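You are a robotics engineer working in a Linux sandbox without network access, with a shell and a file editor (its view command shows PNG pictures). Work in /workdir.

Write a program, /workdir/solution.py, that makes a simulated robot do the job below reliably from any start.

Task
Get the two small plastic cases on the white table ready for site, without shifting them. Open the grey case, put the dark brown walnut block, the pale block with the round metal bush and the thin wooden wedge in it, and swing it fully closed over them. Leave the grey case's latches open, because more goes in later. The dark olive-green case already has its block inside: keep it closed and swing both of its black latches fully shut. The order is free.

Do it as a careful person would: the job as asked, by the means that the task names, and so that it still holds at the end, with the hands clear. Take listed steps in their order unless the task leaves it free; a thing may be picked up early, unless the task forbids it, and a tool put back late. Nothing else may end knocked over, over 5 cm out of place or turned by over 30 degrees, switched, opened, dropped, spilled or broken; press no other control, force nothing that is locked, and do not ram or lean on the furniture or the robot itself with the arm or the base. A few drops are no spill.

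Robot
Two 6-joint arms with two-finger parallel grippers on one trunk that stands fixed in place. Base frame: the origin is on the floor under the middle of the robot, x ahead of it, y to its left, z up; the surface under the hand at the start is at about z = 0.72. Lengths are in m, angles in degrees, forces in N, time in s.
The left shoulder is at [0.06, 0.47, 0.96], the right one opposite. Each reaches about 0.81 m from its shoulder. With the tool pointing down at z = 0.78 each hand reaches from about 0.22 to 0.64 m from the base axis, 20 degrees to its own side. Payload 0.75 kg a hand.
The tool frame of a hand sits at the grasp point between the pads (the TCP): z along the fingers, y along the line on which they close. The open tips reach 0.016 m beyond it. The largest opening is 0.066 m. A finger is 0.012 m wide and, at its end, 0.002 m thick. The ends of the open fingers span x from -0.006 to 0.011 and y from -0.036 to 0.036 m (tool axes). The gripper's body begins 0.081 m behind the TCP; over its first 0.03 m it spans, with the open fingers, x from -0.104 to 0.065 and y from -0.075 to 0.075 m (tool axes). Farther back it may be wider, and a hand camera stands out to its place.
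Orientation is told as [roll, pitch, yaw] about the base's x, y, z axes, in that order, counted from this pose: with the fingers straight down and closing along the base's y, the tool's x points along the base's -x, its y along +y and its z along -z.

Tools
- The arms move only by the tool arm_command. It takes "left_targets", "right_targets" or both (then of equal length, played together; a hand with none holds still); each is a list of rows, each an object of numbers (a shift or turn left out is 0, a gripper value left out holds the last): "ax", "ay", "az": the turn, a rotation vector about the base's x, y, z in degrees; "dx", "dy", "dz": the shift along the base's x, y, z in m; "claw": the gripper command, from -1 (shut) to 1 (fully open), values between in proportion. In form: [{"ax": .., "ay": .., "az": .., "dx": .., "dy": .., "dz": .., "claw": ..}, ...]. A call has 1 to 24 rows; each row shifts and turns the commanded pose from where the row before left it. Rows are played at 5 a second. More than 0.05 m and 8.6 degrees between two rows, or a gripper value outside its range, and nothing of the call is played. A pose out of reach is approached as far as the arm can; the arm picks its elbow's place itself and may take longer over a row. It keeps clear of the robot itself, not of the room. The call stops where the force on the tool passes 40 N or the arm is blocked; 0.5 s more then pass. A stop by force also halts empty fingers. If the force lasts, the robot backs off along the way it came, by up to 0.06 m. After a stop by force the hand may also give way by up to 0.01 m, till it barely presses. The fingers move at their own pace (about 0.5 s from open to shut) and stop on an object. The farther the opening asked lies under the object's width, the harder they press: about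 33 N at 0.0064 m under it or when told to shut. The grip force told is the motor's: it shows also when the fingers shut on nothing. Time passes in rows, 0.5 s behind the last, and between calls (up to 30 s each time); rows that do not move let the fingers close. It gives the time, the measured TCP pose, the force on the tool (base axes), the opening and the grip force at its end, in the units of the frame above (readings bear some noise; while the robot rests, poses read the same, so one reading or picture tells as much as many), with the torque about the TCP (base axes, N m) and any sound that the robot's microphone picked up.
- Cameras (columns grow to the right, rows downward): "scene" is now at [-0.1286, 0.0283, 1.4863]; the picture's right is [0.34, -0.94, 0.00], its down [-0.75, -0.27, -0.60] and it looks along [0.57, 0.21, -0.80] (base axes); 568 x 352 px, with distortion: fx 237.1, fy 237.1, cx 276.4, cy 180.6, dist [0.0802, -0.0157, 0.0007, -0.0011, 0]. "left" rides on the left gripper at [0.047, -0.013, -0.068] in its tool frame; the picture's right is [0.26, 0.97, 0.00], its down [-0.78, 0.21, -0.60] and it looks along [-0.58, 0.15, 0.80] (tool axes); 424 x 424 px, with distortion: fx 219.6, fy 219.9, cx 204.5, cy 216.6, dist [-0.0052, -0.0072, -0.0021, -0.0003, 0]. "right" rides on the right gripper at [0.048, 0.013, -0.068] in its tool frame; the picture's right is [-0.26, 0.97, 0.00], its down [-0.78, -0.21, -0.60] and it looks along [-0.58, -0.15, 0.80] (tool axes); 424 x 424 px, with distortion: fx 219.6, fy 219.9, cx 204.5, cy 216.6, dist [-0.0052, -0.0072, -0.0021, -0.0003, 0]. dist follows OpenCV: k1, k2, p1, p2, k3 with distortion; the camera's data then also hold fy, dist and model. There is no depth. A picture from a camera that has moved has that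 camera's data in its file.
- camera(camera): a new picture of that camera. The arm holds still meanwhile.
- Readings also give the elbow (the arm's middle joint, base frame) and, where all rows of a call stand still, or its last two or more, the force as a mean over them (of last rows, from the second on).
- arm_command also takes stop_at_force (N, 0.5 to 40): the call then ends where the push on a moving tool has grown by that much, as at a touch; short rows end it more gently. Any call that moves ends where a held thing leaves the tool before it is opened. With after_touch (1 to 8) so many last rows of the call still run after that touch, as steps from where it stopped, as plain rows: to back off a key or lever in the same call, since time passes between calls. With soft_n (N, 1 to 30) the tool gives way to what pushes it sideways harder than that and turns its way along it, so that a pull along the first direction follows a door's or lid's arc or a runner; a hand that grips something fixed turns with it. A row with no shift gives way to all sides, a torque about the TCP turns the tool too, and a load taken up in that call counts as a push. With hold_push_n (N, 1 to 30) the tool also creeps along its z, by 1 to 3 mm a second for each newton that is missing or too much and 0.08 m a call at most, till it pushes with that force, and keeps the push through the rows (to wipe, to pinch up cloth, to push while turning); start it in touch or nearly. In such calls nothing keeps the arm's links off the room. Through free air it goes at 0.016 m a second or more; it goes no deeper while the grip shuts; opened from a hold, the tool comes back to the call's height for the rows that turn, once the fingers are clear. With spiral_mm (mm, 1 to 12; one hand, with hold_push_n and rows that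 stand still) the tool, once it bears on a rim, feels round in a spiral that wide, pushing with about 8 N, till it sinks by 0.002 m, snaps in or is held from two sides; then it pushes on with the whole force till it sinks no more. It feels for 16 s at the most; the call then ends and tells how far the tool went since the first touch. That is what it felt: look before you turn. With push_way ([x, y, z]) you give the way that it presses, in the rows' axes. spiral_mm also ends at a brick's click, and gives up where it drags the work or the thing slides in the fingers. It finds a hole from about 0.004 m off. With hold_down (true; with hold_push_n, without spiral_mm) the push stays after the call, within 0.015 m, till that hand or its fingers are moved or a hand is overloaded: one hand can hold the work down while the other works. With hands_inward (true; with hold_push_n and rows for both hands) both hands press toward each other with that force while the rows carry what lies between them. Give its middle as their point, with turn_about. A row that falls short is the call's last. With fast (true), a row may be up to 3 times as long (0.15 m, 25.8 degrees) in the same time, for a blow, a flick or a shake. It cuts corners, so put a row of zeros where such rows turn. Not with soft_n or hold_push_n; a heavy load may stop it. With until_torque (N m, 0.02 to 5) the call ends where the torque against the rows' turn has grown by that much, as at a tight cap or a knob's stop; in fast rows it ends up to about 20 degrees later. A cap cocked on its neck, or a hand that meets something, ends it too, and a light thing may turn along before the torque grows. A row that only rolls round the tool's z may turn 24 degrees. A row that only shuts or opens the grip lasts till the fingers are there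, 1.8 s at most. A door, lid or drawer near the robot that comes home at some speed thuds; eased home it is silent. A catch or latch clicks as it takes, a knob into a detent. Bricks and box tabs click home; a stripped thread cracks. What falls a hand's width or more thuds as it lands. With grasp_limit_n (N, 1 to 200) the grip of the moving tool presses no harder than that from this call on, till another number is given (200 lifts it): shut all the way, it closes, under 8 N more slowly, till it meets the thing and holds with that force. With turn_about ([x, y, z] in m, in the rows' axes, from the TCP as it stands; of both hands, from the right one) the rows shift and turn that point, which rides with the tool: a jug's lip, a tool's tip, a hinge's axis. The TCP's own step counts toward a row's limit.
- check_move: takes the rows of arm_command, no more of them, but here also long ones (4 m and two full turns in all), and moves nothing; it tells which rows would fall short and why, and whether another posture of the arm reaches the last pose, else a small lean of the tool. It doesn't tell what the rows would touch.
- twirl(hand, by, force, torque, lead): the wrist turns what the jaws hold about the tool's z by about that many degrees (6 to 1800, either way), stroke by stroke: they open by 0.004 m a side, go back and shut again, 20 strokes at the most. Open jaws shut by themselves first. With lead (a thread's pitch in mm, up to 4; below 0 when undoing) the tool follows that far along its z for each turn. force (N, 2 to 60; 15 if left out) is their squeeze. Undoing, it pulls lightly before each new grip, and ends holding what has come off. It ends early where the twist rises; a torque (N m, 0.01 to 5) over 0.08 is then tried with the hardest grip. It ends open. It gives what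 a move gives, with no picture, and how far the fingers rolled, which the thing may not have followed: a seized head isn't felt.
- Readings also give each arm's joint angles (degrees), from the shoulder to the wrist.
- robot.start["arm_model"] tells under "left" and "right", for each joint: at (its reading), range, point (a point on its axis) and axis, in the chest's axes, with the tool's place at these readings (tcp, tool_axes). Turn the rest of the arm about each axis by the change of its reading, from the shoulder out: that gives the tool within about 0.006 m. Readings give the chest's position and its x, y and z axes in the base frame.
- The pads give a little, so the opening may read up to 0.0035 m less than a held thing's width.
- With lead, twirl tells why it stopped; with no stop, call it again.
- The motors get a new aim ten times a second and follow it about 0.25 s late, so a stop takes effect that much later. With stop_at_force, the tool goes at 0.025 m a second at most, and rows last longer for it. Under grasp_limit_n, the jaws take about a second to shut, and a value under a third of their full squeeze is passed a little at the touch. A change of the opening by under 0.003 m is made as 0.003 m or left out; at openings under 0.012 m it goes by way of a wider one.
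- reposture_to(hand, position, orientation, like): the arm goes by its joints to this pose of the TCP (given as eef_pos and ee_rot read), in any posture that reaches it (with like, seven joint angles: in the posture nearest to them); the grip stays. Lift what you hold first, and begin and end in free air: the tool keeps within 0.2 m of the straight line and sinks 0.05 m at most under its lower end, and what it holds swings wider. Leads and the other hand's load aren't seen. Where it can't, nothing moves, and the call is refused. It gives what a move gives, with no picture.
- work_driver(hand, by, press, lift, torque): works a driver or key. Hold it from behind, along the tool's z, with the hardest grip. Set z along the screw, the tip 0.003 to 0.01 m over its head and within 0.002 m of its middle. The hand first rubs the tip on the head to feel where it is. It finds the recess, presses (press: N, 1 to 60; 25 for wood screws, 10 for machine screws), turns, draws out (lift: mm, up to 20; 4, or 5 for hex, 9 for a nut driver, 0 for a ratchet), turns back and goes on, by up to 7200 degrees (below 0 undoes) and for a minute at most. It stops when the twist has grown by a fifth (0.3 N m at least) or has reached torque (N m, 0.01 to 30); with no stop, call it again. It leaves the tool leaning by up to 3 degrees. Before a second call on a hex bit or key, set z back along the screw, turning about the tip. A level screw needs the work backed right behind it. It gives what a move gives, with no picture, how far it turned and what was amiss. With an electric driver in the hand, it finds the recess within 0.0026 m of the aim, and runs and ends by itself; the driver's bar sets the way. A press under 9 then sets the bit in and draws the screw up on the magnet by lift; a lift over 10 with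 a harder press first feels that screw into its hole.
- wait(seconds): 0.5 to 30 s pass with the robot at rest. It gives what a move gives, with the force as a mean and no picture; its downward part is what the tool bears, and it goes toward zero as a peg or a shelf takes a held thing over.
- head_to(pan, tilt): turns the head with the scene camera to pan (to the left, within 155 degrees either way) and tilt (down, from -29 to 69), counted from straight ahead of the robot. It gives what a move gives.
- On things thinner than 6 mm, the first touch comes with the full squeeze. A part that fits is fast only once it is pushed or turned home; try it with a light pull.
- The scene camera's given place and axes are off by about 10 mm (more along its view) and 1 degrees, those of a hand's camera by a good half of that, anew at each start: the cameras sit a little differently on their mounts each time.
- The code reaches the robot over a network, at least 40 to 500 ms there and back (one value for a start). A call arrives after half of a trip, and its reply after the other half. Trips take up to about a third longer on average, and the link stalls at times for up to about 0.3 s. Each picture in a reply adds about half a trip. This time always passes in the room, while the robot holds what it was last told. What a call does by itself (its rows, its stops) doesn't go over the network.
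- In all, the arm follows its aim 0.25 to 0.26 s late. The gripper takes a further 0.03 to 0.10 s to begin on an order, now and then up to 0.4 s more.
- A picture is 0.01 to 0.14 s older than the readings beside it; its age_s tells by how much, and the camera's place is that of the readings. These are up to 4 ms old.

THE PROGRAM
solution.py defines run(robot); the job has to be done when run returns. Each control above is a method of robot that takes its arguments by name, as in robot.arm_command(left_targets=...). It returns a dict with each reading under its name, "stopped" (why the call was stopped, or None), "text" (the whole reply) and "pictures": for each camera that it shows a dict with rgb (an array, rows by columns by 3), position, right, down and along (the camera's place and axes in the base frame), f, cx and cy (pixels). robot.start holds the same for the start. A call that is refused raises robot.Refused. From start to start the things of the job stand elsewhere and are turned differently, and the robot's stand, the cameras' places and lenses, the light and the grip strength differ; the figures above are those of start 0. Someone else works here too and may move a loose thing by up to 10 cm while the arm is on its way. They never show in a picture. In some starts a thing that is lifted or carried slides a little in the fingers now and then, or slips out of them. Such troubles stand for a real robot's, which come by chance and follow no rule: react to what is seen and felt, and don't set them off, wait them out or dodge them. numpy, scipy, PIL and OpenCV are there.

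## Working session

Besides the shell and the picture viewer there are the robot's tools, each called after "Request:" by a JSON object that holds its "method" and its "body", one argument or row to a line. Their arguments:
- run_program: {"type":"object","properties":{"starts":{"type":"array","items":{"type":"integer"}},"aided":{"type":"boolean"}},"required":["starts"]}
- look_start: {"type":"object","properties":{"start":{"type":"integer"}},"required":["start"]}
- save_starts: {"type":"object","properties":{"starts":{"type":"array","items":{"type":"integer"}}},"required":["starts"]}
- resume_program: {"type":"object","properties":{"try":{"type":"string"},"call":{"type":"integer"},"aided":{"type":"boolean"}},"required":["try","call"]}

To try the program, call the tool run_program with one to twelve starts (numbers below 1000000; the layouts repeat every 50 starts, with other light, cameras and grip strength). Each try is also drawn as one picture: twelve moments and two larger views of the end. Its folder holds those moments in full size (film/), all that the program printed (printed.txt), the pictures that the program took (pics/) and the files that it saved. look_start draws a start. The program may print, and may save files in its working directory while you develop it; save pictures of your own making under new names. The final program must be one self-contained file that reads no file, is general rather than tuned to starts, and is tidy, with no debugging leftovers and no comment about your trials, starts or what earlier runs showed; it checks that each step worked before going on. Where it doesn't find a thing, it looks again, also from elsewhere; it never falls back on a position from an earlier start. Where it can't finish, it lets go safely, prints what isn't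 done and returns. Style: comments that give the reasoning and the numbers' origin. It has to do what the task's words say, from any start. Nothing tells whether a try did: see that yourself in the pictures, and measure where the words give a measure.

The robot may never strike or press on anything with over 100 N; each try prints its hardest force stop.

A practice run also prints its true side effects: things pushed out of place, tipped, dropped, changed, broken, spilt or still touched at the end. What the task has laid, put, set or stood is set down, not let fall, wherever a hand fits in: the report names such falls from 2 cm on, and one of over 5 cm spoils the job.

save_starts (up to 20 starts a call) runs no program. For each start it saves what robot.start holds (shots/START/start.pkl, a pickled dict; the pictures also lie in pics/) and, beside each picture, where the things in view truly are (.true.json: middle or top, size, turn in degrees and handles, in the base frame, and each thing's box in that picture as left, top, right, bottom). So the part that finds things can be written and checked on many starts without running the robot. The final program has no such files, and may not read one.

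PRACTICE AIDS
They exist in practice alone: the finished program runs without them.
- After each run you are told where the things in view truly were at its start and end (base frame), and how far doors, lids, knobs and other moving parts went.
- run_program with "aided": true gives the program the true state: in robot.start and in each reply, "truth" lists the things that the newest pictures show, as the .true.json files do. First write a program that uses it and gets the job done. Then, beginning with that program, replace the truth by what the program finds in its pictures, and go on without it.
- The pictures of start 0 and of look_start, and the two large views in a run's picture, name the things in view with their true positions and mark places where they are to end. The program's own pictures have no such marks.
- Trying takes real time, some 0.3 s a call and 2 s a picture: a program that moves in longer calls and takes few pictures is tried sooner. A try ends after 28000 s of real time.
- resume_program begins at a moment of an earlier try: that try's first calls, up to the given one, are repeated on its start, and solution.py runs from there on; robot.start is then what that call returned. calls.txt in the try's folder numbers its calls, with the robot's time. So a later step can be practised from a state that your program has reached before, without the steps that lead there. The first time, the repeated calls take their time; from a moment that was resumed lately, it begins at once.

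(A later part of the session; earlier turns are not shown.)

```bash
cd /workdir && cat src/70_job.py
```

```text
# ---------------------------------------------------------------- the job

# Tool places and [roll, pitch, yaw] for looking over the table. They turn each joint both ways,
# which the calibration needs. The last of each list is where that hand waits.
SURVEY = {
    "left": [((0.33, 0.25, 1.00), (0, 15, -15)), ((0.44, 0.25, 0.96), (0, 25, -15)),
             ((0.44, 0.36, 0.96), (0, 12, -50)), ((0.32, 0.36, 1.05), (-15, 5, -30)),
             ((0.27, 0.28, 0.93), (0, -12, 0)), ((0.30, 0.14, 0.97), (12, 5, 15)),
             ((0.38, 0.12, 0.96), (15, 5, 45)), ((0.33, 0.12, 1.04), (0, 12, -20)),
             ((0.30, 0.36, 1.02), (0, 10, 0))],
    "right": [((0.33, -0.09, 1.02), (0, 12, 15)), ((0.40, -0.12, 0.97), (0, 18, 15)),
              ((0.40, -0.24, 0.98), (0, 12, 50)), ((0.32, -0.24, 1.07), (15, 5, 30)),
              ((0.26, -0.12, 0.95), (0, -12, 0)), ((0.28, -0.02, 0.99), (-5, 5, -15)),
              ((0.34, 0.00, 0.98), (8, -5, -40)), ((0.30, -0.32, 1.02), (0, 10, 20))]}
LID_OPEN = 82       # the lid's weight is over the hinge here, and it is still clear of what stands behind
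LID_SHUT = 1.2      # a picture tells the lid's angle to about a degree
CASE_SEEN = 0.42    # a case's edges have a strength of 0.5 to 0.6 where it stands
LID_SEEN = 0.3      # and an open lid's alone 0.5 to 0.7, with fewer things near to mistake for it


def survey_poses(arm):
    return [(np.array(place), tool_axes(*angles)) for place, angles in SURVEY[arm.side]]


def lever(arm, case, point, slope, gap=FULL_GAP):
    """The tool's pose that has its lower fingertip at a point of the case's frame.

    The jaws stand one over the other and point at the hinge, sloping down by that many degrees.
    Each hand is rolled to the side on which its wrist has room.
    """
    axes = about("y", slope - 90) @ about("z", -90 if arm.side == "left" else 90) @ TOOL_DOWN
    tip = FINGERTIP - [0, np.sign(axes[2, 1]) * gap / 2, 0]
    return joined(case.frame, (point - axes @ tip, axes))


def fit_case(case, views, guess, spread):
    """The case's state near a guess that may be off by spread (m), and its edges' strength."""
    return fit(views, lambda state: case.put(state).solids(), guess, [spread, spread, min(spread, 0.003), 300 * spread])


def fit_lid(case, views, guesses, trust=0.0):
    """The lid's angle, the shift by which the case shows off its place, and the edges' strength.

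    Without the shift, a camera that is 2 mm off would pass for a turn of the lid by 3 degrees.
    A low lid is judged against the case's body; for an upright one, a shift ahead is a turn.
    From close by, the lid's outer edge can pass for its rim, 5 degrees on; so each degree away
    from the angle last seen may be counted against a fit, with trust.
    """
    def fit_from(guess):
        def solids(state):
            other = case.put(case.state + np.r_[state[1:], 0], lid=state[0])
            return other.solids() if guess < 30 else other.lid_solids()

        return fit(views, solids, [guess, 0, 0, 0], [1, 0.003, 0.003, 0.003] if guess < 30 else [2, 1e-6, 0.003, 0.003])

    state, strength = max(map(fit_from, guesses), key=lambda found: found[1] - trust * abs(found[0][0] - case.lid))
    note("lid", (state * [1, 1000, 1000, 1000]).round(1), round(strength, 2))
    return state[0], state[1:], strength


class Job:
    def __init__(self, robot):
        self.robot = robot
        self.left, self.right = Arm(robot, "left"), Arm(robot, "right")
        self.grey, self.olive = Case("grey case", 74), Case("olive case", 113)
        self.pieces, self.clutter, self.edge = pieces(), [], 0.0

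    # ------------------------------------------------------------ getting about

    def obstacles(self, without=None):
        things = [self.grey, self.olive] + [piece for piece in self.pieces if piece.pose is not None]
        solids = [solid for thing in things if thing is not without for solid in thing.solids()]
        return [ROBOT_BASE] + self.clutter + solids

    def travel(self, arm, goal, carried=None, claw=None, least=0.003):
        """Go to a pose by the lowest way that is as clear of things as its ends or 0.02 m, else by the clearest."""
        obstacles = self.obstacles(carried) + [TABLE_TOP]
        load = carried.solids(joined(inverted(arm.pose), carried.pose)) if carried else []

        def room(pose, q):
            moving = hand_at(pose, max(arm.gap, claw or 0)) + moved(load, *pose) + forearm_at(arm, q)
            return clearance(moving, obstacles)

        start, end = arm.pose, arm.solve(goal)
        if end is None or room(goal, end) < least:
            raise Trouble(f"the {arm.side} hand can't get to {goal[0].round(3)}")
        enough = min(0.02, room(start, arm.q + arm.offsets) - 0.002, room(goal, end) - 0.002)
        best = (min(enough, 0.008), None)
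        for height, aside in itertools.product((0, 0.86, 0.90, 0.95, 1.0), ([0, 0, 0], [-0.08, 0, 0], [0, -0.08, 0])):
            corners = [(np.r_[place[:2], max(place[2], height)] + aside, axes) for place, axes in (start, goal)]
            way = arm.way(*corners, goal)
            narrowest = min(room(*step) for step in way) if way else -np.inf
            if narrowest >= best[0]:
                best = narrowest, way
            if narrowest >= enough:
                break
        if best[1] is None:
            raise Trouble(f"the {arm.side} hand finds no clear way to {goal[0].round(3)}")
        arm.go(*[pose for pose, _ in best[1]], claw=claw)

    def views_from(self, arm, poses):
        """Pictures from those of the poses that are open to the hand."""
        views = []
        for pose in poses:
            with contextlib.suppress(Trouble):
                self.travel(arm, pose, claw=FULL_GAP, least=0.02)
                views.append(arm.look())
        return views or [arm.look()]

    def withdraw(self, arm):
        """Let go, and draw the hand back along its fingers if it is down among the things."""
        arm.grip(min(arm.gap + 0.008, FULL_GAP), grasp_limit_n=200)
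        if clearance(hand_at(arm.pose, arm.gap), self.obstacles() + [TABLE_TOP]) < 0.025:
            for goal in (backed(arm.pose, 0.07), raised(arm.pose, 0.07)):
                if arm.solve(goal) is not None:
                    arm.move(goal, pace=0.01)
                    return

    # ------------------------------------------------------------ finding things

    def survey(self):
        """Calibrate both arms and find the cases and the pieces; if need be, again from a little higher."""
        arms = [self.left, self.right]
        views = [View(arm, self.robot.start["pictures"][arm.side]) for arm in arms]
        self.right.go(survey_poses(self.right)[-1], claw=FULL_GAP)
        for rise in (0, 0.02, 0.04):
            for arm in arms:
                for pose in survey_poses(arm):
                    arm.go(raised(pose, rise), pace=0.04, claw=FULL_GAP)
                    views.append(arm.look())
            if calibrate(arms, views) and self.find_case(self.grey, views) and self.find_case(self.olive, views):
                own = [[view for view in views if view.arm is arm] for arm in arms]
                for arm, its, case in zip(arms, own, (self.grey, self.olive)):      # a good camera gives a case 0.6
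                    arm.clarity *= fit_case(case, its, case.state, 0.002)[1] / 0.6
                self.clutter, self.edge = tall_things(views, [self.grey, self.olive]), table_edge(views, self.grey)
                self.find_pieces(own[0])
                return
            views = []
        raise Trouble("the cases are nowhere to be seen")

    def find_case(self, case, views):
        """Find a case with its lid as it was last seen; says whether it did."""
        guesses = case_guesses(views, case, 3) if case.lid < 30 else [case.state]
        state, _ = max((fit_case(case, views, guess, 0.006) for guess in guesses), key=lambda found: found[1])
        state, strength = fit_case(case, views, state, 0.002)
        note(case.name, state.round(4), round(strength, 2))
        if strength > CASE_SEEN:
            case.state = state
        return strength > CASE_SEEN

    def refit_case(self, case, views):
        """Correct a case's place from near views, which share the arm's present error."""
        state, strength = fit_case(case, views, case.state, 0.003)
        note("refit", case.name, ((state - case.state) * [1000, 1000, 1000, 1]).round(1), round(strength, 2))
        if strength < CASE_SEEN:
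            raise Trouble(f"the {case.name} doesn't show where it was")
        case.state = state

    def find_pieces(self, views):
        """Search for the loose pieces: the big ones first, so that the wedge isn't taken for a part of them."""
        loose = self.loose()
        for piece in loose:
            piece.pose = None
        for piece in self.pieces:
            if piece not in loose:      # it is in the case, but a falling one may have nudged it
                spread = [0.008, 0.008, 0.002, 0, 0, 8]
                strength, pose = fit_piece(views, piece, piece.pose, spread, self.obstacles(piece))
                piece.pose = pose if strength > piece.least else piece.pose
        for piece in loose[::-1]:
            strength, pose = (find_tumbled if piece.failed else find_piece)(views, piece, self.obstacles())
            note(piece.name, pose, round(strength, 2), truth_of(piece))
            piece.pose = pose if strength > piece.least else None

    def look_again(self, arm, shift):
        """Find out afresh how things stand on that arm's side, from the first places shifted by so much."""
        views = self.views_from(arm, [(place + shift, axes) for place, axes in survey_poses(arm)])
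        if arm is self.right:
            self.find_case(self.olive, views)
            return
        angle, _, strength = fit_lid(self.grey, views, range(0, 106, 7))
        self.grey.lid = max(angle, 0.0) if strength > LID_SEEN else 0.0
        self.find_case(self.grey, views)
        self.find_pieces(views)

    # ------------------------------------------------------------ the olive case's latches

    def shut_latch(self, which):
        """Swing a latch up with the lower fingertip, till it snaps over the lid."""
        arm, case = self.right, self.olive

        def behind(angle, out=0.0):
            """The tip is just under the latch's tab. While the latch leans out, that tab rests on the sloping pad."""
            off = np.interp(angle, [0, 10, 30, 55, 70], [0.001, 0.0025, 0.0062, 0.0095, 0.0127]) + out
            return lever(arm, case, LATCH_PIVOTS[which] + about("y", -angle) @ [-off, 0, 0.042], 35)

        self.travel(arm, backed(behind(LATCH_OPEN, 0.007), 0.10), claw=FULL_GAP)
        views = [arm.look()]
        arm.reach(backed(behind(LATCH_OPEN, 0.007), 0.04), 0.002)
        self.refit_case(case, views + [arm.look()])
        arm.reach(backed(behind(LATCH_OPEN, 0.007), 0.025), 0.001, pace=0.01)
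        arm.go(behind(LATCH_OPEN, 0.007), pace=0.006)
        arm.heard = ""
        for angle in (62, 50, 38, 28, 20, 14, 10, 7, 4, 1, -2):     # small steps at the end, so as not to push the case
            arm.go(behind(angle), pace=0.004)
            if "click" in arm.heard:
                break
        arm.go(behind(angle, 0.01), pace=0.004)
        arm.go(backed(behind(angle, 0.01), 0.04), pace=0.01)
        view, body = arm.look(), case.lid_solids() + moved(case.body + case.front, *case.frame)
        fits = [fit([view], lambda state: case.put(latches=[state[0]] * 2).latch_solids(which), [guess], [2], body)
                for guess in (0, 12, 25, 40, 55, LATCH_OPEN)]
        seen = max(fits, key=lambda found: found[1])[0][0]
        note("latch", which, angle, [(round(a[0]), round(b, 2)) for a, b in fits])
        if seen > (20 if "click" in arm.heard else 3):              # the picture tells small angles less surely
            case.latches[which] = seen
            raise Trouble("a latch of the olive case has not taken")
        case.latches[which] = 0

    # ------------------------------------------------------------ the grey lid

    def open_lid(self):
        """Lift the lid by its lip with the lower fingertip, along its arc."""
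        arm, case = self.left, self.grey
        first = max(case.lid - 1, 0)

        def under_lip(angle, out=0.0):
            """The tip goes in 6 mm under the middle of the lip, and meets it over the first 5 degrees."""
            return lever(arm, case, about("y", angle) @ [-0.2885 - out, 0, 0.001 + 0.006 * min((angle - first) / 5, 1)],
                         np.interp(angle, [20, LID_OPEN], [35, 18]))

        self.travel(arm, backed(under_lip(first, 0.012), 0.08), claw=FULL_GAP)
        views = [arm.look()]
        arm.reach(backed(under_lip(first, 0.012), 0.03), 0.002)
        self.refit_case(case, views + [arm.look()])
        arm.reach(under_lip(first, 0.014), 0.0008, pace=0.01)
        arm.go(under_lip(first), pace=0.004)
        angles = [first] + [angle for angle in (4, 12, 22, 34, 46, 58, 68, 76, LID_OPEN) if angle > first + 2]
        for a, b in zip(angles, angles[1:]):        # in short moves, each of which corrects the last one's lag
            arm.go(*[under_lip(angle) for angle in np.linspace(a, b, 5)[1:]], pace=0.008)
        arm.go(backed(under_lip(LID_OPEN), 0.03), pace=0.006)
        arm.go(backed(under_lip(LID_OPEN), 0.10))
        angle, _, strength = fit_lid(case, [arm.look()], [LID_OPEN])
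        if strength < LID_SEEN:
            raise Trouble("the grey lid has not stayed open")
        case.lid = angle

    def close_lid(self):
        """Pinch the lid's front wall and draw it over; then let it ride down on the lower pad.

        Upright, the lid has to be pulled. Under 55 degrees its weight takes over, and the jaws
        open and turn to the slope at which the finger can be drawn out from under it.
        """
        arm, case, shift = self.left, self.grey, np.zeros(3)

        def under_rim(angle, slope, gap, below=0.0):
            """The lower pad bears the front wall's inner or outer edge, 0.018 m behind its tip."""
            edge = about("y", angle) @ [-0.276 if angle > slope else -0.2825, 0, 0] + shift * angle / LID_OPEN
            return lever(arm, case, edge + about("y", slope) @ [0.018, 0, -below], slope, gap)

        def round_wall():
            return under_rim(case.lid, 5, 0.04, 0.008)      # the wall and its lip are 0.021 m thick

        self.travel(arm, backed(round_wall(), 0.10), claw=0.04)
        views = [arm.look()]
        arm.reach(backed(round_wall(), 0.045), 0.002)
        angle, shift, strength = fit_lid(case, views + [arm.look()], [case.lid - 5, case.lid, case.lid + 5], 0.01)
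        if strength < LID_SEEN:
            raise Trouble("the grey lid doesn't show where it was")
        case.lid = angle
        arm.reach(backed(round_wall(), 0.03), 0.001, pace=0.01)
        arm.go(round_wall(), pace=0.008)
        arm.grip(0, grasp_limit_n=4)                        # lightly, so that the wall can turn between the pads
        note("pinch", arm.gap)
        for angle in np.linspace(case.lid, 56, 5)[1:]:      # erring low presses the case down; high would lift it
            arm.go(under_rim(angle, 5, 0.021), pace=0.008, free=False)
            note("   pull", arm.gap, ((arm.pose[0] - under_rim(angle, 5, 0.021)[0]) * 1000).round(1), arm.force)
            if arm.gap < 0.01:
                raise Trouble("the grey lid is not between the fingers")
        for angle, slope, gap in zip((53, 50, 46, 42, 36), (8, 14, 22, 30, 35), (0.025, 0.033, 0.045, 0.058, FULL_GAP)):
            arm.go(under_rim(angle, slope, gap), pace=0.008, claw=gap, grasp_limit_n=200)
        for a, b in ((36, 24), (24, 12), (12, 6), (6, 3)):
            arm.go(*[under_rim(angle, 35, FULL_GAP) for angle in np.linspace(a, b, 4)[1:]], pace=0.008)
        # As the finger draws out, the lip slides down its pad till the lid is home.
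        for x, z in ((-0.278, 0.004), (-0.285, 0.003), (-0.292, 0.001), (-0.305, 0)):
            arm.go(lever(arm, case, np.array([x, 0, z]), 35), pace=0.003)
        arm.go(backed(arm.pose, 0.05), pace=0.01)
        angle, _, strength = fit_lid(case, [arm.look()], (0, 3, 6, 10))
        if strength < CASE_SEEN or angle > LID_SHUT:
            raise Trouble("the grey lid is not fully closed")
        case.lid = 0.0

    # ------------------------------------------------------------ the pieces

    def is_packed(self, piece):
        """Whether a piece was last seen between the grey case's walls and low enough for the lid."""
        if piece.pose is None:
            return False
        corners = self.grey.local(all_corners(piece.solids()))
        within = (corners[:, :2] > INSIDE[:, 0] - 0.006) & (corners[:, :2] < INSIDE[:, 1] + 0.006)
        return within.all() and corners[:, 2].max() < 0.016     # the hollow lid has room for that much

    def loose(self):
        """The pieces that have yet to be set down in the case."""
        return [piece for piece in self.pieces if piece.fallen or not self.is_packed(piece)]

    def free_spots(self, piece):
        """Places for a piece, the best first, that leave those of the pieces still to come free."""
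        others = [other.solids() if self.is_packed(other) else other.at_home(self.grey)
                  for other in self.pieces if other is not piece]
        free, (wedge, _, walnut) = spots(piece, self.grey, sum(others, [])), self.pieces
        if piece is wedge and walnut not in self.loose():
            free += spots_on(walnut, wedge)
        return sorted(free, key=lambda spot: spot[0])

    def choose(self):
        """The next piece and how to take hold of it.

        They go in the order of the list, except that one which cramps an earlier one may go before
        it. If the fingers still don't fit in well beside a piece, it is drawn clear first.
        """
        loose = [piece for piece in self.loose() if piece.pose is not None]
        if not loose:
            raise Trouble(f"the {self.loose()[0].name} is nowhere to be seen")
        plan = functools.lru_cache(None)(
            lambda piece: best_grasp(self.left, piece, self.free_spots(piece), self.obstacles(piece)))
        for piece in loose:
            neighbours = [other for other in loose
                          if other is not piece and clearance(piece.solids(), other.solids()) < 0.03]
            for first in [piece] + neighbours:
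                grasp = plan(first)
                if grasp and grasp.room > 0.005 and (grasp.cost < 3 or not neighbours):
                    return first, grasp
            grasp = best_drag(self.left, piece, self.obstacles(piece), self.edge) or plan(piece)
            if grasp:
                return piece, grasp
        for piece in filter(self.is_packed, loose):
            piece.fallen = False
            raise Trouble(f"the {piece.name} fell into the case, and there is no room to lift it and set it down")
        raise Trouble(f"there is no room to grasp the {loose[0].name}")

    def approach(self, piece, grasp):
        """Bring the open hand over a piece. Returns False if things have been moved and the plan is out of date."""
        arm = self.left
        self.travel(arm, backed(joined(piece.pose, grasp.hold), 0.07), claw=grasp.gap)
        for length in (0.07, grasp.depth + 0.012):
            arm.reach(backed(joined(piece.pose, grasp.hold), length), 0.002, pace=0.015)
            views, changed = [arm.look()], False
            for thing in [piece] + [other for other in self.loose() if other is not piece and other.pose is not None]:
                strength, pose = follow_piece(views, thing, self.obstacles(thing))
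                note("near", thing.name, pose, round(strength, 2), truth_of(thing))
                if strength < thing.least and thing is piece:
                    raise Trouble(f"the {piece.name} doesn't show where it was")
                far = strength > thing.least + 0.05 * (thing is not piece) and apart(pose, thing.pose) > 0.012
                if thing is piece or far and np.linalg.norm(pose[0] - piece.pose[0]) < 0.13:
                    thing.pose, changed = pose, changed or far
            if changed:
                arm.go(backed(arm.pose, 0.075 - length))
                return False
        return True

    def holds(self, grasp):
        """The pads give a little, so the opening reads up to 3.5 mm less than the width."""
        return grasp.width - 0.005 < self.left.gap < grasp.width + 0.003

    def pick(self, piece, grasp):
        """Go down round the piece and grip it."""
        arm, tool = self.left, joined(piece.pose, grasp.hold)
        arm.reach(backed(tool, grasp.depth + 0.005), 0.0008, pace=0.006)
        if not all(arm.feel(backed(tool, length), 0.006) for length in (grasp.depth - 0.009, 0)):
            raise Trouble(f"a finger has met something beside the {piece.name}")
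        arm.grip(0)
        note("gap", arm.gap)
        if not self.holds(grasp):
            raise Trouble(f"the {piece.name} is not between the fingers as it should be")
        grasp.hold = joined(inverted(piece.pose), arm.pose)

    def lift(self, piece, grasp):
        """Take the held piece out from under what overhangs it, and up."""
        arm, tool = self.left, self.left.pose
        if grasp.shift[:2].any():
            arm.go(raised(tool, grasp.shift[2]), (tool[0] + grasp.shift, tool[1]), pace=0.005)
        arm.go((tool[0] + grasp.shift + (CARRY - grasp.shift[2]) * UP, tool[1]), pace=0.015)
        self.refit_hold(piece, grasp)

    def refit_hold(self, piece, grasp):
        """See how the piece sits, since it can slide along the pads and swing between them; says whether it shows."""
        view = self.left.look()

        def held(state):
            return joined(joined((view.tcp, view.tool), (state[:3], about("y", state[3]))), inverted(grasp.hold))

        fits = [fit([view], lambda state: piece.solids(held(state)), guess, [0.004, 0.001, 0.004, 4], (), piece.colour)
                for guess in itertools.product((0, -0.012, 0.012), (0,), (0, 0.012), (0, -14, 14))]
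        state, strength = max(fits, key=lambda found: found[1] + 0.03 * (found is fits[0]))     # a near tie: no slide
        note("in hand", (state * [1000, 1000, 1000, 1]).round(1), round(strength, 2), round(fits[0][1], 2), "gap", self.left.gap, held(state), truth_of(piece))
        if not self.holds(grasp):
            raise Trouble(f"the {piece.name} has slipped out")
        piece.pose = held(state)
        grasp.hold = joined(inverted(piece.pose), (view.tcp, view.tool))
        return strength > 0.8 * piece.least

    def set_down(self, piece, grasp, spot):
        """Lower the held piece on to a spot; says whether it got there."""
        arm = self.left
        self.travel(arm, raised(joined(spot, grasp.hold), CARRY), piece)
        if not self.refit_hold(piece, grasp):
            return False
        tool = joined(spot, grasp.hold)
        arm.reach(raised(tool, CARRY), 0.004)
        if not all(arm.feel(raised(tool, height), 0.01) for height in (0.06, 0.035, 0.012)):
            arm.go(raised(tool, CARRY), pace=0.015)
            return False
        arm.feel(tool, 0.004)
        return self.holds(grasp)

    def pack(self):
        """Try to get one more piece into the case. A way to grasp it that has failed is avoided from then on."""
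        piece, grasp = self.choose()
        note("pack", piece.name, "cost", round(grasp.cost, 1), "room", round(grasp.room * 1000), "hold", (grasp.hold[0] * 1000).round(), "shift", (grasp.shift * 1000).round())
        try:
            if self.approach(piece, grasp):
                (self.transfer if grasp.width else self.drag)(piece, grasp)
        except Trouble:
            piece.failed.append(grasp.tool)
            raise

    def drag(self, piece, press):
        """Bear on a piece with the shut fingertips and draw it along; the soft joints make 4 mm a push of about 8 N."""
        arm, tool, before = self.left, joined(piece.pose, press.hold), piece.pose[0]
        arm.reach(raised(tool, 0.006), 0.001, pace=0.006)
        place, axes = raised(tool, -0.004)
        arm.go((place, axes), (place + press.shift, axes), pace=0.004, free=False)
        note("   dragged", ((arm.pose[0] - place - press.shift) * 1000).round(1), arm.force)
        arm.go(backed((tool[0] + press.shift, axes), 0.07), pace=0.01)
        piece.pose = before + press.shift, piece.pose[1]
        strength, pose = follow_piece([arm.look()], piece, self.obstacles(piece))
        note("   drag", pose, round(strength, 2), "wanted", ((before + press.shift) * 1000).round(), truth_of(piece))
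        if strength < piece.least or (pose[0] - before) @ unit(press.shift) < 0.005:
            raise Trouble(f"the {piece.name} has not followed the fingertips")
        piece.pose = pose

    def transfer(self, piece, grasp):
        """Move a piece into the case. If it can't be set down there, it goes back to where it was."""
        arm, origin, placed = self.left, (piece.pose[0] + grasp.shift * [1, 1, 0], piece.pose[1]), False
        self.pick(piece, grasp)
        try:
            self.lift(piece, grasp)
            _, spot = best_spot(arm, grasp.hold, grasp.release, self.free_spots(piece), self.obstacles(piece))
            placed = spot is not None and self.set_down(piece, grasp, spot)
        finally:
            if not placed and self.holds(grasp):
                self.put_back(piece, grasp, origin)
            piece.pose, piece.fallen = None, not self.holds(grasp)
        if not placed:
            raise Trouble(f"the {piece.name} could not be set down in the case")
        arm.grip(grasp.release)
        arm.go(raised(joined(spot, grasp.hold), 0.04), pace=0.01)
        arm.go(raised(joined(spot, grasp.hold), CARRY))
        strength, pose = fit_piece([arm.look()], piece, spot, [0.004, 0.004, 0.003, 0, 0, 3], self.obstacles())
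        note("set", pose, ((pose[0] - spot[0]) * 1000).round(1), round(strength, 2), truth_of(piece))
        if strength < piece.least:
            raise Trouble(f"the {piece.name} doesn't show where it was set down")
        piece.pose = pose

    def put_back(self, piece, grasp, origin):
        """Lower a piece that is still held to where it came from or, failing that, to what is under it."""
        arm = self.left
        with contextlib.suppress(Trouble):
            arm.go(raised(arm.pose, max(joined(origin, grasp.hold)[0][2] + CARRY - arm.pose[0][2], 0)), pace=0.015)
            piece.pose = joined(arm.pose, inverted(grasp.hold))
            self.travel(arm, raised(joined(origin, grasp.hold), CARRY), piece)
        while self.holds(grasp) and arm.feel(raised(arm.pose, -0.012), 0.006):
            pass

    # ------------------------------------------------------------ the whole

    def persist(self, arm, next_step, failures):
        """Do steps while there are any. After one that fails, draw back and look again, up to so many times."""
        for _ in range(failures + 12):      # five steps at the most, and new plans for pieces that were moved
            step = next_step()
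            if step is None:
                break
            try:
                mark(self)
                step()
            except (Trouble, self.robot.Refused) as trouble:
                print(f"A step failed: {trouble}.")
                note("TROUBLE", trouble)
                self.withdraw(arm)
                failures -= 1
                if failures == 0:
                    break
                mark(self)
                self.look_again(arm, about("z", 135 * failures) @ [0.02, 0, 0])
        self.travel(arm, survey_poses(arm)[-1], claw=FULL_GAP)

    def olive_step(self):
        return next((functools.partial(self.shut_latch, which) for which in (1, 0) if self.olive.latches[which]), None)

    def grey_step(self):
        """A lid that is left part open is opened fully first: only then does it stay, and offer its wall."""
        if self.loose():
            return self.pack if self.grey.lid > 75 else self.open_lid
        return self.close_lid if self.grey.lid > 60 else self.open_lid if self.grey.lid > LID_SHUT else None

    def undone(self):
        return ([f"the {piece.name} is not in the grey case" for piece in self.loose()]
                + ["the grey case is not closed"] * int(self.grey.lid > LID_SHUT)
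                + ["a latch of the olive case is not shut"] * np.count_nonzero(self.olive.latches))


def run(robot):
    job = Job(robot)
    try:
        job.survey()
        job.persist(job.right, job.olive_step, 3)
        job.persist(job.left, job.grey_step, 8)
    except (Trouble, robot.Refused) as trouble:
        print(f"Stopped: {trouble}.")
    print("Not done: " + "; ".join(job.undone()) + "." if job.undone() else "Done.")
```

```bash
cd /workdir && cat src/20_view.py src/30_shapes.py
```

```text
# ---------------------------------------------------------------- pictures

# Corners of a hull round one shut finger (tool frame), as measured in the hand's own pictures.
FINGER_HULL = np.array([[10, 0, 17], [-3, -1, 16], [23, 25, -45], [23, 45, -45],
                        [28, -1, -52], [-20, -1, -60], [-25, 40, -65], [-10, -1, -80]]) / 1000


def camera_pose(picture):
    """Place of a picture's camera and its axes (columns: right, down, along), as told."""
    axes = np.array([picture["right"], picture["down"], picture["along"]]).T
    return np.array(picture["position"], float), Rotation.from_matrix(axes).as_matrix()


class View:
    """A picture of a hand's camera together with the pose that it was taken from."""

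    def __init__(self, arm, picture):
        self.arm, self.gap = arm, arm.gap
        self.rgb = np.ascontiguousarray(picture["rgb"], np.uint8)
        self.height, self.width = self.rgb.shape[:2]
        self.focal = np.array([picture["f"], picture.get("fy", picture["f"])])
        self.centre = np.array([picture["cx"], picture["cy"]])
        self.dist = np.array(picture.get("dist", np.zeros(5)), float)
        # The told camera pose is fresher than the last move's readings, so take the joints from it.
        place, axes = camera_pose(picture)
        tool = axes @ arm.nominal_mount[1].T
        self.q = arm.polish(place - tool @ arm.nominal_mount[0], tool, arm.q)
        self.locate()
        self.tints = {}
        # The square root evens out the contrast between black plastic and the white table.
        self.image = cv2.GaussianBlur(np.sqrt(self.rgb.astype(np.float32) / 255), (0, 0), 0.7)

    def locate(self):
        """Work out the camera's true pose from the arm's present calibration."""
        self.tcp, self.tool, self.joint_points, self.joint_axes = self.arm.forward(self.q + self.arm.offsets)
        self.place = self.tcp + self.tool @ self.arm.mount[0]
        self.axes = self.tool @ self.arm.mount[1]
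        self._clear = None

    @property
    def clear(self):
        """Mask of the pixels that the hand's own fingers leave free."""
        if self._clear is None:
            mask = np.pad(np.ones((self.height - 6, self.width - 6), np.uint8), 3)
            for side in (1, -1):
                finger = (FINGER_HULL + [0, self.gap / 2, 0]) * [1, side, 1]
                outline = self.project(self.tcp + finger @ self.tool.T).round().astype(np.int32)
                cv2.fillConvexPoly(mask, cv2.convexHull(outline), 0)
            self._clear = mask
        return self._clear

    @property
    def logs(self):
        return np.log(cv2.GaussianBlur(self.rgb.astype(np.float32), (0, 0), 1) + 4)

    def tint(self, colour):
        """How well (0 to 1) each pixel has that colour.

        Against the table's white, log(R/G) and log(G/B) measure 0.25 and 0.17 on walnut, 0.22 and
        0.3 to 0.8 on pale wood and brass, and stay under 0.12 and 0.25 on the cases and the rag.
        """
        if colour not in self.tints:
            logs = self.logs - self.arm.white
            red, yellow = logs[..., 0] - logs[..., 1], logs[..., 1] - logs[..., 2]
            if colour == "dark":
                margin = np.minimum(red - 0.13, red - yellow + 0.01)
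            elif colour == "pale":      # red no longer counts where it is clipped
                margin = np.minimum(np.where(self.rgb[..., 0] > 245, 1, red - 0.12), yellow - np.maximum(red, 0.22))
            else:                       # black
                margin = 0.1 * (-0.9 - logs[..., 1])
            self.tints[colour] = np.clip(0.5 + margin / 0.06, 0, 1).astype(np.float32)
        return self.tints[colour]

    def pixels(self, local):
        """Pixels of points in the camera's frame; far outside the picture for points behind it."""
        z = np.maximum(local[..., 2], 1e-4)
        x, y = np.clip(local[..., 0] / z, -1.8, 1.8), np.clip(local[..., 1] / z, -1.8, 1.8)
        k1, k2, p1, p2, k3 = self.dist
        rr = x * x + y * y
        radial = 1 + rr * (k1 + rr * (k2 + rr * k3))
        bent = np.stack([x * radial + 2 * p1 * x * y + p2 * (rr + 2 * x * x),
                         y * radial + 2 * p2 * x * y + p1 * (rr + 2 * y * y)], -1)
        return bent * self.focal + self.centre

    def project(self, points):
        return self.pixels((points - self.place) @ self.axes)

    def local_rays(self, pixels):
        """Directions (z = 1) of pixels in the camera's frame."""
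        matrix = np.array([[self.focal[0], 0, self.centre[0]], [0, self.focal[1], self.centre[1]], [0, 0, 1]])
        flat = cv2.undistortPoints(np.asarray(pixels, float).reshape(-1, 1, 2), matrix, self.dist)
        return np.c_[flat.reshape(-1, 2), np.ones(len(flat))]

    def sees(self, points):
        """Whether points lie within the picture and clear of the hand's own fingers."""
        return sample(self.clear, self.project(points)) > 0


def sample(image, pixels):
    """Bilinear values of an image at an array of pixels of any shape."""
    flat = np.asarray(pixels, np.float32).reshape(-1, 2)
    count = len(flat)
    flat = np.pad(flat, ((0, 512 - count % 512), (0, 0))).reshape(-1, 512, 2)   # remap wants a 2D map
    values = cv2.remap(image, flat, None, cv2.INTER_LINEAR, borderMode=cv2.BORDER_REPLICATE)
    return values.reshape(-1, *image.shape[2:])[:count].reshape(*pixels.shape[:-1], *image.shape[2:])


def table_white(views):
    """The logarithm of the table's colour in one camera: the brightest fifth of its pictures."""
    logs = [view.logs.reshape(-1, 3) for view in views]
    return np.median([np.median(v[v.sum(1) > np.percentile(v.sum(1), 80)], 0) for v in logs], 0)


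# ---------------------------------------------------------------- shapes

class Solid:
    """A convex body: its corners, its faces' planes, and points along its edges."""

    def __init__(self, corners, spacing=0.005):
        self.corners = np.array(corners, float)
        self.bounds = np.array([self.corners.min(0), self.corners.max(0)])
        hull = ConvexHull(self.corners)
        self.planes = np.unique(hull.equations.round(6), axis=0)
        edges = []
        for face, neighbours in enumerate(hull.neighbors):
            for other in neighbours[neighbours > face]:
                normals = hull.equations[[face, other], :3]
                if normals[0] @ normals[1] < 0.999:
                    a, b = self.corners[np.intersect1d(hull.simplices[face], hull.simplices[other])]
                    count = int(np.ceil(np.linalg.norm(b - a) / spacing))
                    edges += [(a + (b - a) * (k + 0.5) / count, unit(b - a), *normals) for k in range(count)]
        self.points = np.array(edges)[:, 0]
        self.ways = np.array(edges)[:, 1:]      # for each point: along its edge, and its two faces' normals

    def moved(self, place, axes=np.eye(3)):
        other = copy.copy(self)
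        other.corners, other.points = place + self.corners @ axes.T, place + self.points @ axes.T
        other.bounds = np.array([other.corners.min(0), other.corners.max(0)])
        other.ways = self.ways @ axes.T
        normals = self.planes[:, :3] @ axes.T
        other.planes = np.c_[normals, self.planes[:, 3] - normals @ place]
        return other

    def distance(self, points):
        """How far points lie outside (a little too small near edges; below zero inside)."""
        return (points @ self.planes[:, :3].T + self.planes[:, 3]).max(-1)

    def hides(self, points, eye):
        """Whether the straight way from each point to the eye runs through this body."""
        outside = points @ self.planes[:, :3].T + self.planes[:, 3] + 0.0005
        change = (eye - points) @ self.planes[:, :3].T
        crossing = -outside / np.where(np.abs(change) < 1e-9, 1e-9, change)
        enters = np.where(change < 0, crossing, 0).max(-1).clip(0)
        leaves = np.where(change >= 0, crossing, 1).min(-1).clip(None, 1)
        return enters < leaves


def box(x, y, z, spacing=0.005):
    """A box from its three ranges in mm."""
    return Solid(np.array(list(itertools.product(x, y, z))) / 1000, spacing)


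def moved(solids, place, axes=np.eye(3)):
    return [solid.moved(place, axes) for solid in solids]


def all_corners(solids):
    return np.vstack([solid.corners for solid in solids])


def clearance(these, those):
    """The smallest distance between two groups of solids, counted up to 0.03 m."""
    least, bounds = 0.03, np.reshape([b.bounds for b in those], (-1, 2, 3))
    for a in these:
        for b, between in zip(those, np.maximum(bounds[:, 0] - a.bounds[1], a.bounds[0] - bounds[:, 1]).max(1)):
            if between < least:
                least = min(least, max(between, min(a.distance(b.points).min(), b.distance(a.points).min())))
    return least


def ring(x, y, radius, z):
    """Corners of a level rectangle with rounded corners; all in mm, the result in m."""
    return [np.array([x[i] + sx * radius * (np.cos(a) - 1), y[j] + sy * radius * (np.sin(a) - 1), z]) / 1000
            for i, sx in enumerate((-1, 1)) for j, sy in enumerate((-1, 1)) for a in np.radians([0, 30, 60, 90])]


@functools.lru_cache(maxsize=None)
def hand(gap):
    """The hand in its tool frame: the task's figures, and the fingers' taper as seen from the other hand."""
    half = 500 * gap
    sections = (((-2, 9), 2, 16), ((-26, 27), 25, -45), ((-26, 27), 26, -81))
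    finger = np.array([[x, half + y, z] for xs, thick, z in sections for x in xs for y in (0, thick)]) / 1000
    return [Solid(finger), Solid(finger * [1, -1, 1]), box((-28, 28), (-76, 76), (-105, -80), 0.01),
            box((25, 66), (-30, 30), (-100, -66), 0.01), box((-122, -28), (-45, 45), (-146, -92), 0.01),
            box((-40, 40), (-40, 40), (-235, -105), 0.01)]


FINGERTIP = np.array([0.0035, 0, 0.016])                    # midway between the tips
FOREARM = box((-40, 280), (-40, 40), (-40, 40), 0.02)       # from the wrist towards the elbow
ROBOT_BASE = box((-300, 185), (-700, 700), (600, 835), 0.02)    # with the margin that the robot keeps to it
TABLE_TOP = box((150, 1200), (-800, 1000), (1000 * TABLE - 30, 1000 * TABLE), 1)

# The two cases are one make, with bodies of different depth. They were measured in close pictures.
# Their frame lies in the middle of the hinge: x from the latches to the hinge, z up.
LID = [Solid(ring((-282.5, -4.5), (-104, 104), 18, 0) + ring((-281.5, -5.5), (-103, 103), 18, 22)
             + ring((-270.5, -16.5), (-92.5, 92.5), 10, 29), 0.008),
       box((-293.5, -281.5), (-35, 35), (7, 12.5))]                                         # its lip
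LATCH = [box((-1, 3), (-20.5, 20.5), (-2, 54)), box((-9.5, -1), (-15.5, 15.5), (49, 54))]   # upright, about its pivot
LATCH_PIVOTS = np.array([[-0.2915, 0.0705, -0.038], [-0.2915, -0.0705, -0.038]])
LATCH_OPEN = 70
FLOOR = -0.068                              # of the grey case
INSIDE = np.array([[-0.272, -0.015], [-0.094, 0.094]])      # its walls' inner faces, in x and in y


class Case:
    """A case where it stands, with the angles (degrees) of its lid and latches."""

    def __init__(self, name, depth):
        self.name, self.depth = name, depth / 1000
        self.state = np.zeros(4)                # the hinge's place, and the yaw in degrees
        self.lid, self.latches = 0.0, [LATCH_OPEN] * 2
        deep, handle = (-depth, -1), -depth / 2 - 8
        self.walls = [box((-286, -272), (-100, 100), deep, 0.008), box((-15, -3), (-100, 100), deep, 0.008),
                      box((-280, 0), (94, 108), deep, 0.008), box((-280, 0), (-108, -94), deep, 0.008)]
        self.body = [box((-277, -10), (-102, 102), deep, 0.008), box((-262, -22), (-108, 108), (-9, -1), 0.008),
                     box((-288, -276), (-87, 87), (-9, -1))]
        self.front = [Solid([np.array([-318.5 + 8 * np.cos(a), y, handle + 8 * np.sin(a)]) / 1000
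                             for a in np.arange(8) * np.pi / 4 for y in (-51, 51)])]
        for side in (1, -1):                    # the ribs on either side of a latch
            self.front += [box((-291, -276), (41 * side, 48 * side), (8 - depth, -5)),
                           box((-291, -274), (92.5 * side, 101 * side), (8 - depth, -4))]

    @property
    def frame(self):
        return self.state[:3], about("z", self.state[3])

    def at(self, point):
        place, axes = self.frame
        return place + axes @ point

    def local(self, points):
        place, axes = self.frame
        return (points - place) @ axes

    def lid_solids(self):
        place, axes = self.frame
        return moved(LID, place, axes @ about("y", self.lid))

    def latch_solids(self, which):
        return moved(LATCH, self.at(LATCH_PIVOTS[which]), self.frame[1] @ about("y", -self.latches[which]))

    def solids(self):
        body = self.walls if self.lid > 30 else self.body
        return self.lid_solids() + self.latch_solids(0) + self.latch_solids(1) + moved(body + self.front, *self.frame)

    def put(self, state=None, lid=None, latches=None):
        """A copy of the case, changed."""
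        other = copy.copy(self)
        other.state = self.state if state is None else np.array(state, float)
        other.lid = self.lid if lid is None else lid
        other.latches = self.latches if latches is None else latches
        return other


def disc(radius, z):
    return Solid([np.array([radius * np.cos(a), radius * np.sin(a), h]) / 1000
                  for a in np.arange(12) * np.pi / 6 for h in z])


class Piece:
    """One of the things that go into the case. Its frame lies in its middle: x along it, z up."""

    def __init__(self, name, colour, least, size, home, shape=None, middle=0.0):
        self.name, self.colour, self.size = name, colour, np.array(size) / 1000
        self.least = least                                          # the edge strength that counts as seeing it
        self.home, self.middle = np.array(home) / 1000, middle      # its place in the case; where along it to grip
        self.shape = shape or [box(*[(-side / 2, side / 2) for side in size])]
        self.pose, self.failed = None, []                           # and tool poses at which a grasp has failed
        self.fallen = False                                         # whether it last left the hand by slipping out

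    def solids(self, pose=None):
        return moved(self.shape, *(pose or self.pose))

    def at_home(self, case):
        return self.solids(joined(case.frame, (np.r_[self.home, FLOOR + self.size[2] / 2], np.eye(3))))

    def twins(self, rest):
        """Turns that look alike from above when the piece rests that way, but are not."""
        if self.name == "wedge" or (self.name == "bushed block" and rest[2, 2] < 0.5):
            return [np.eye(3), rest.T @ about("z", 180) @ rest]
        return [np.eye(3)]


def pieces():
    """The pieces in the order of packing: the wedge first, while the fingers still fit in beside its place.

    Sizes (mm) were measured in close pictures. The least edge strength is about two thirds of what
    each shows on the table. The blocks' places lie one behind the other, with room for a finger on either side.
    """
    wedge = Solid(np.array([[x, y, z] for x, top in ((-45, 9), (45, -6)) for y in (-15, 15) for z in (-9, top)]) / 1000)
    bushed = [box((-40, 40), (-30, 30), (-20, 20)), disc(14, (41, 44)), disc(10, (20, 41))]
    return [Piece("wedge", "pale", 0.35, (90, 30, 18), (-147, -39), [wedge], -0.015),
            Piece("bushed block", "pale", 0.27, (80, 60, 40), (-219, 21), bushed),
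            Piece("walnut block", "dark", 0.45, (130, 60, 40), (-99, 21))]
```

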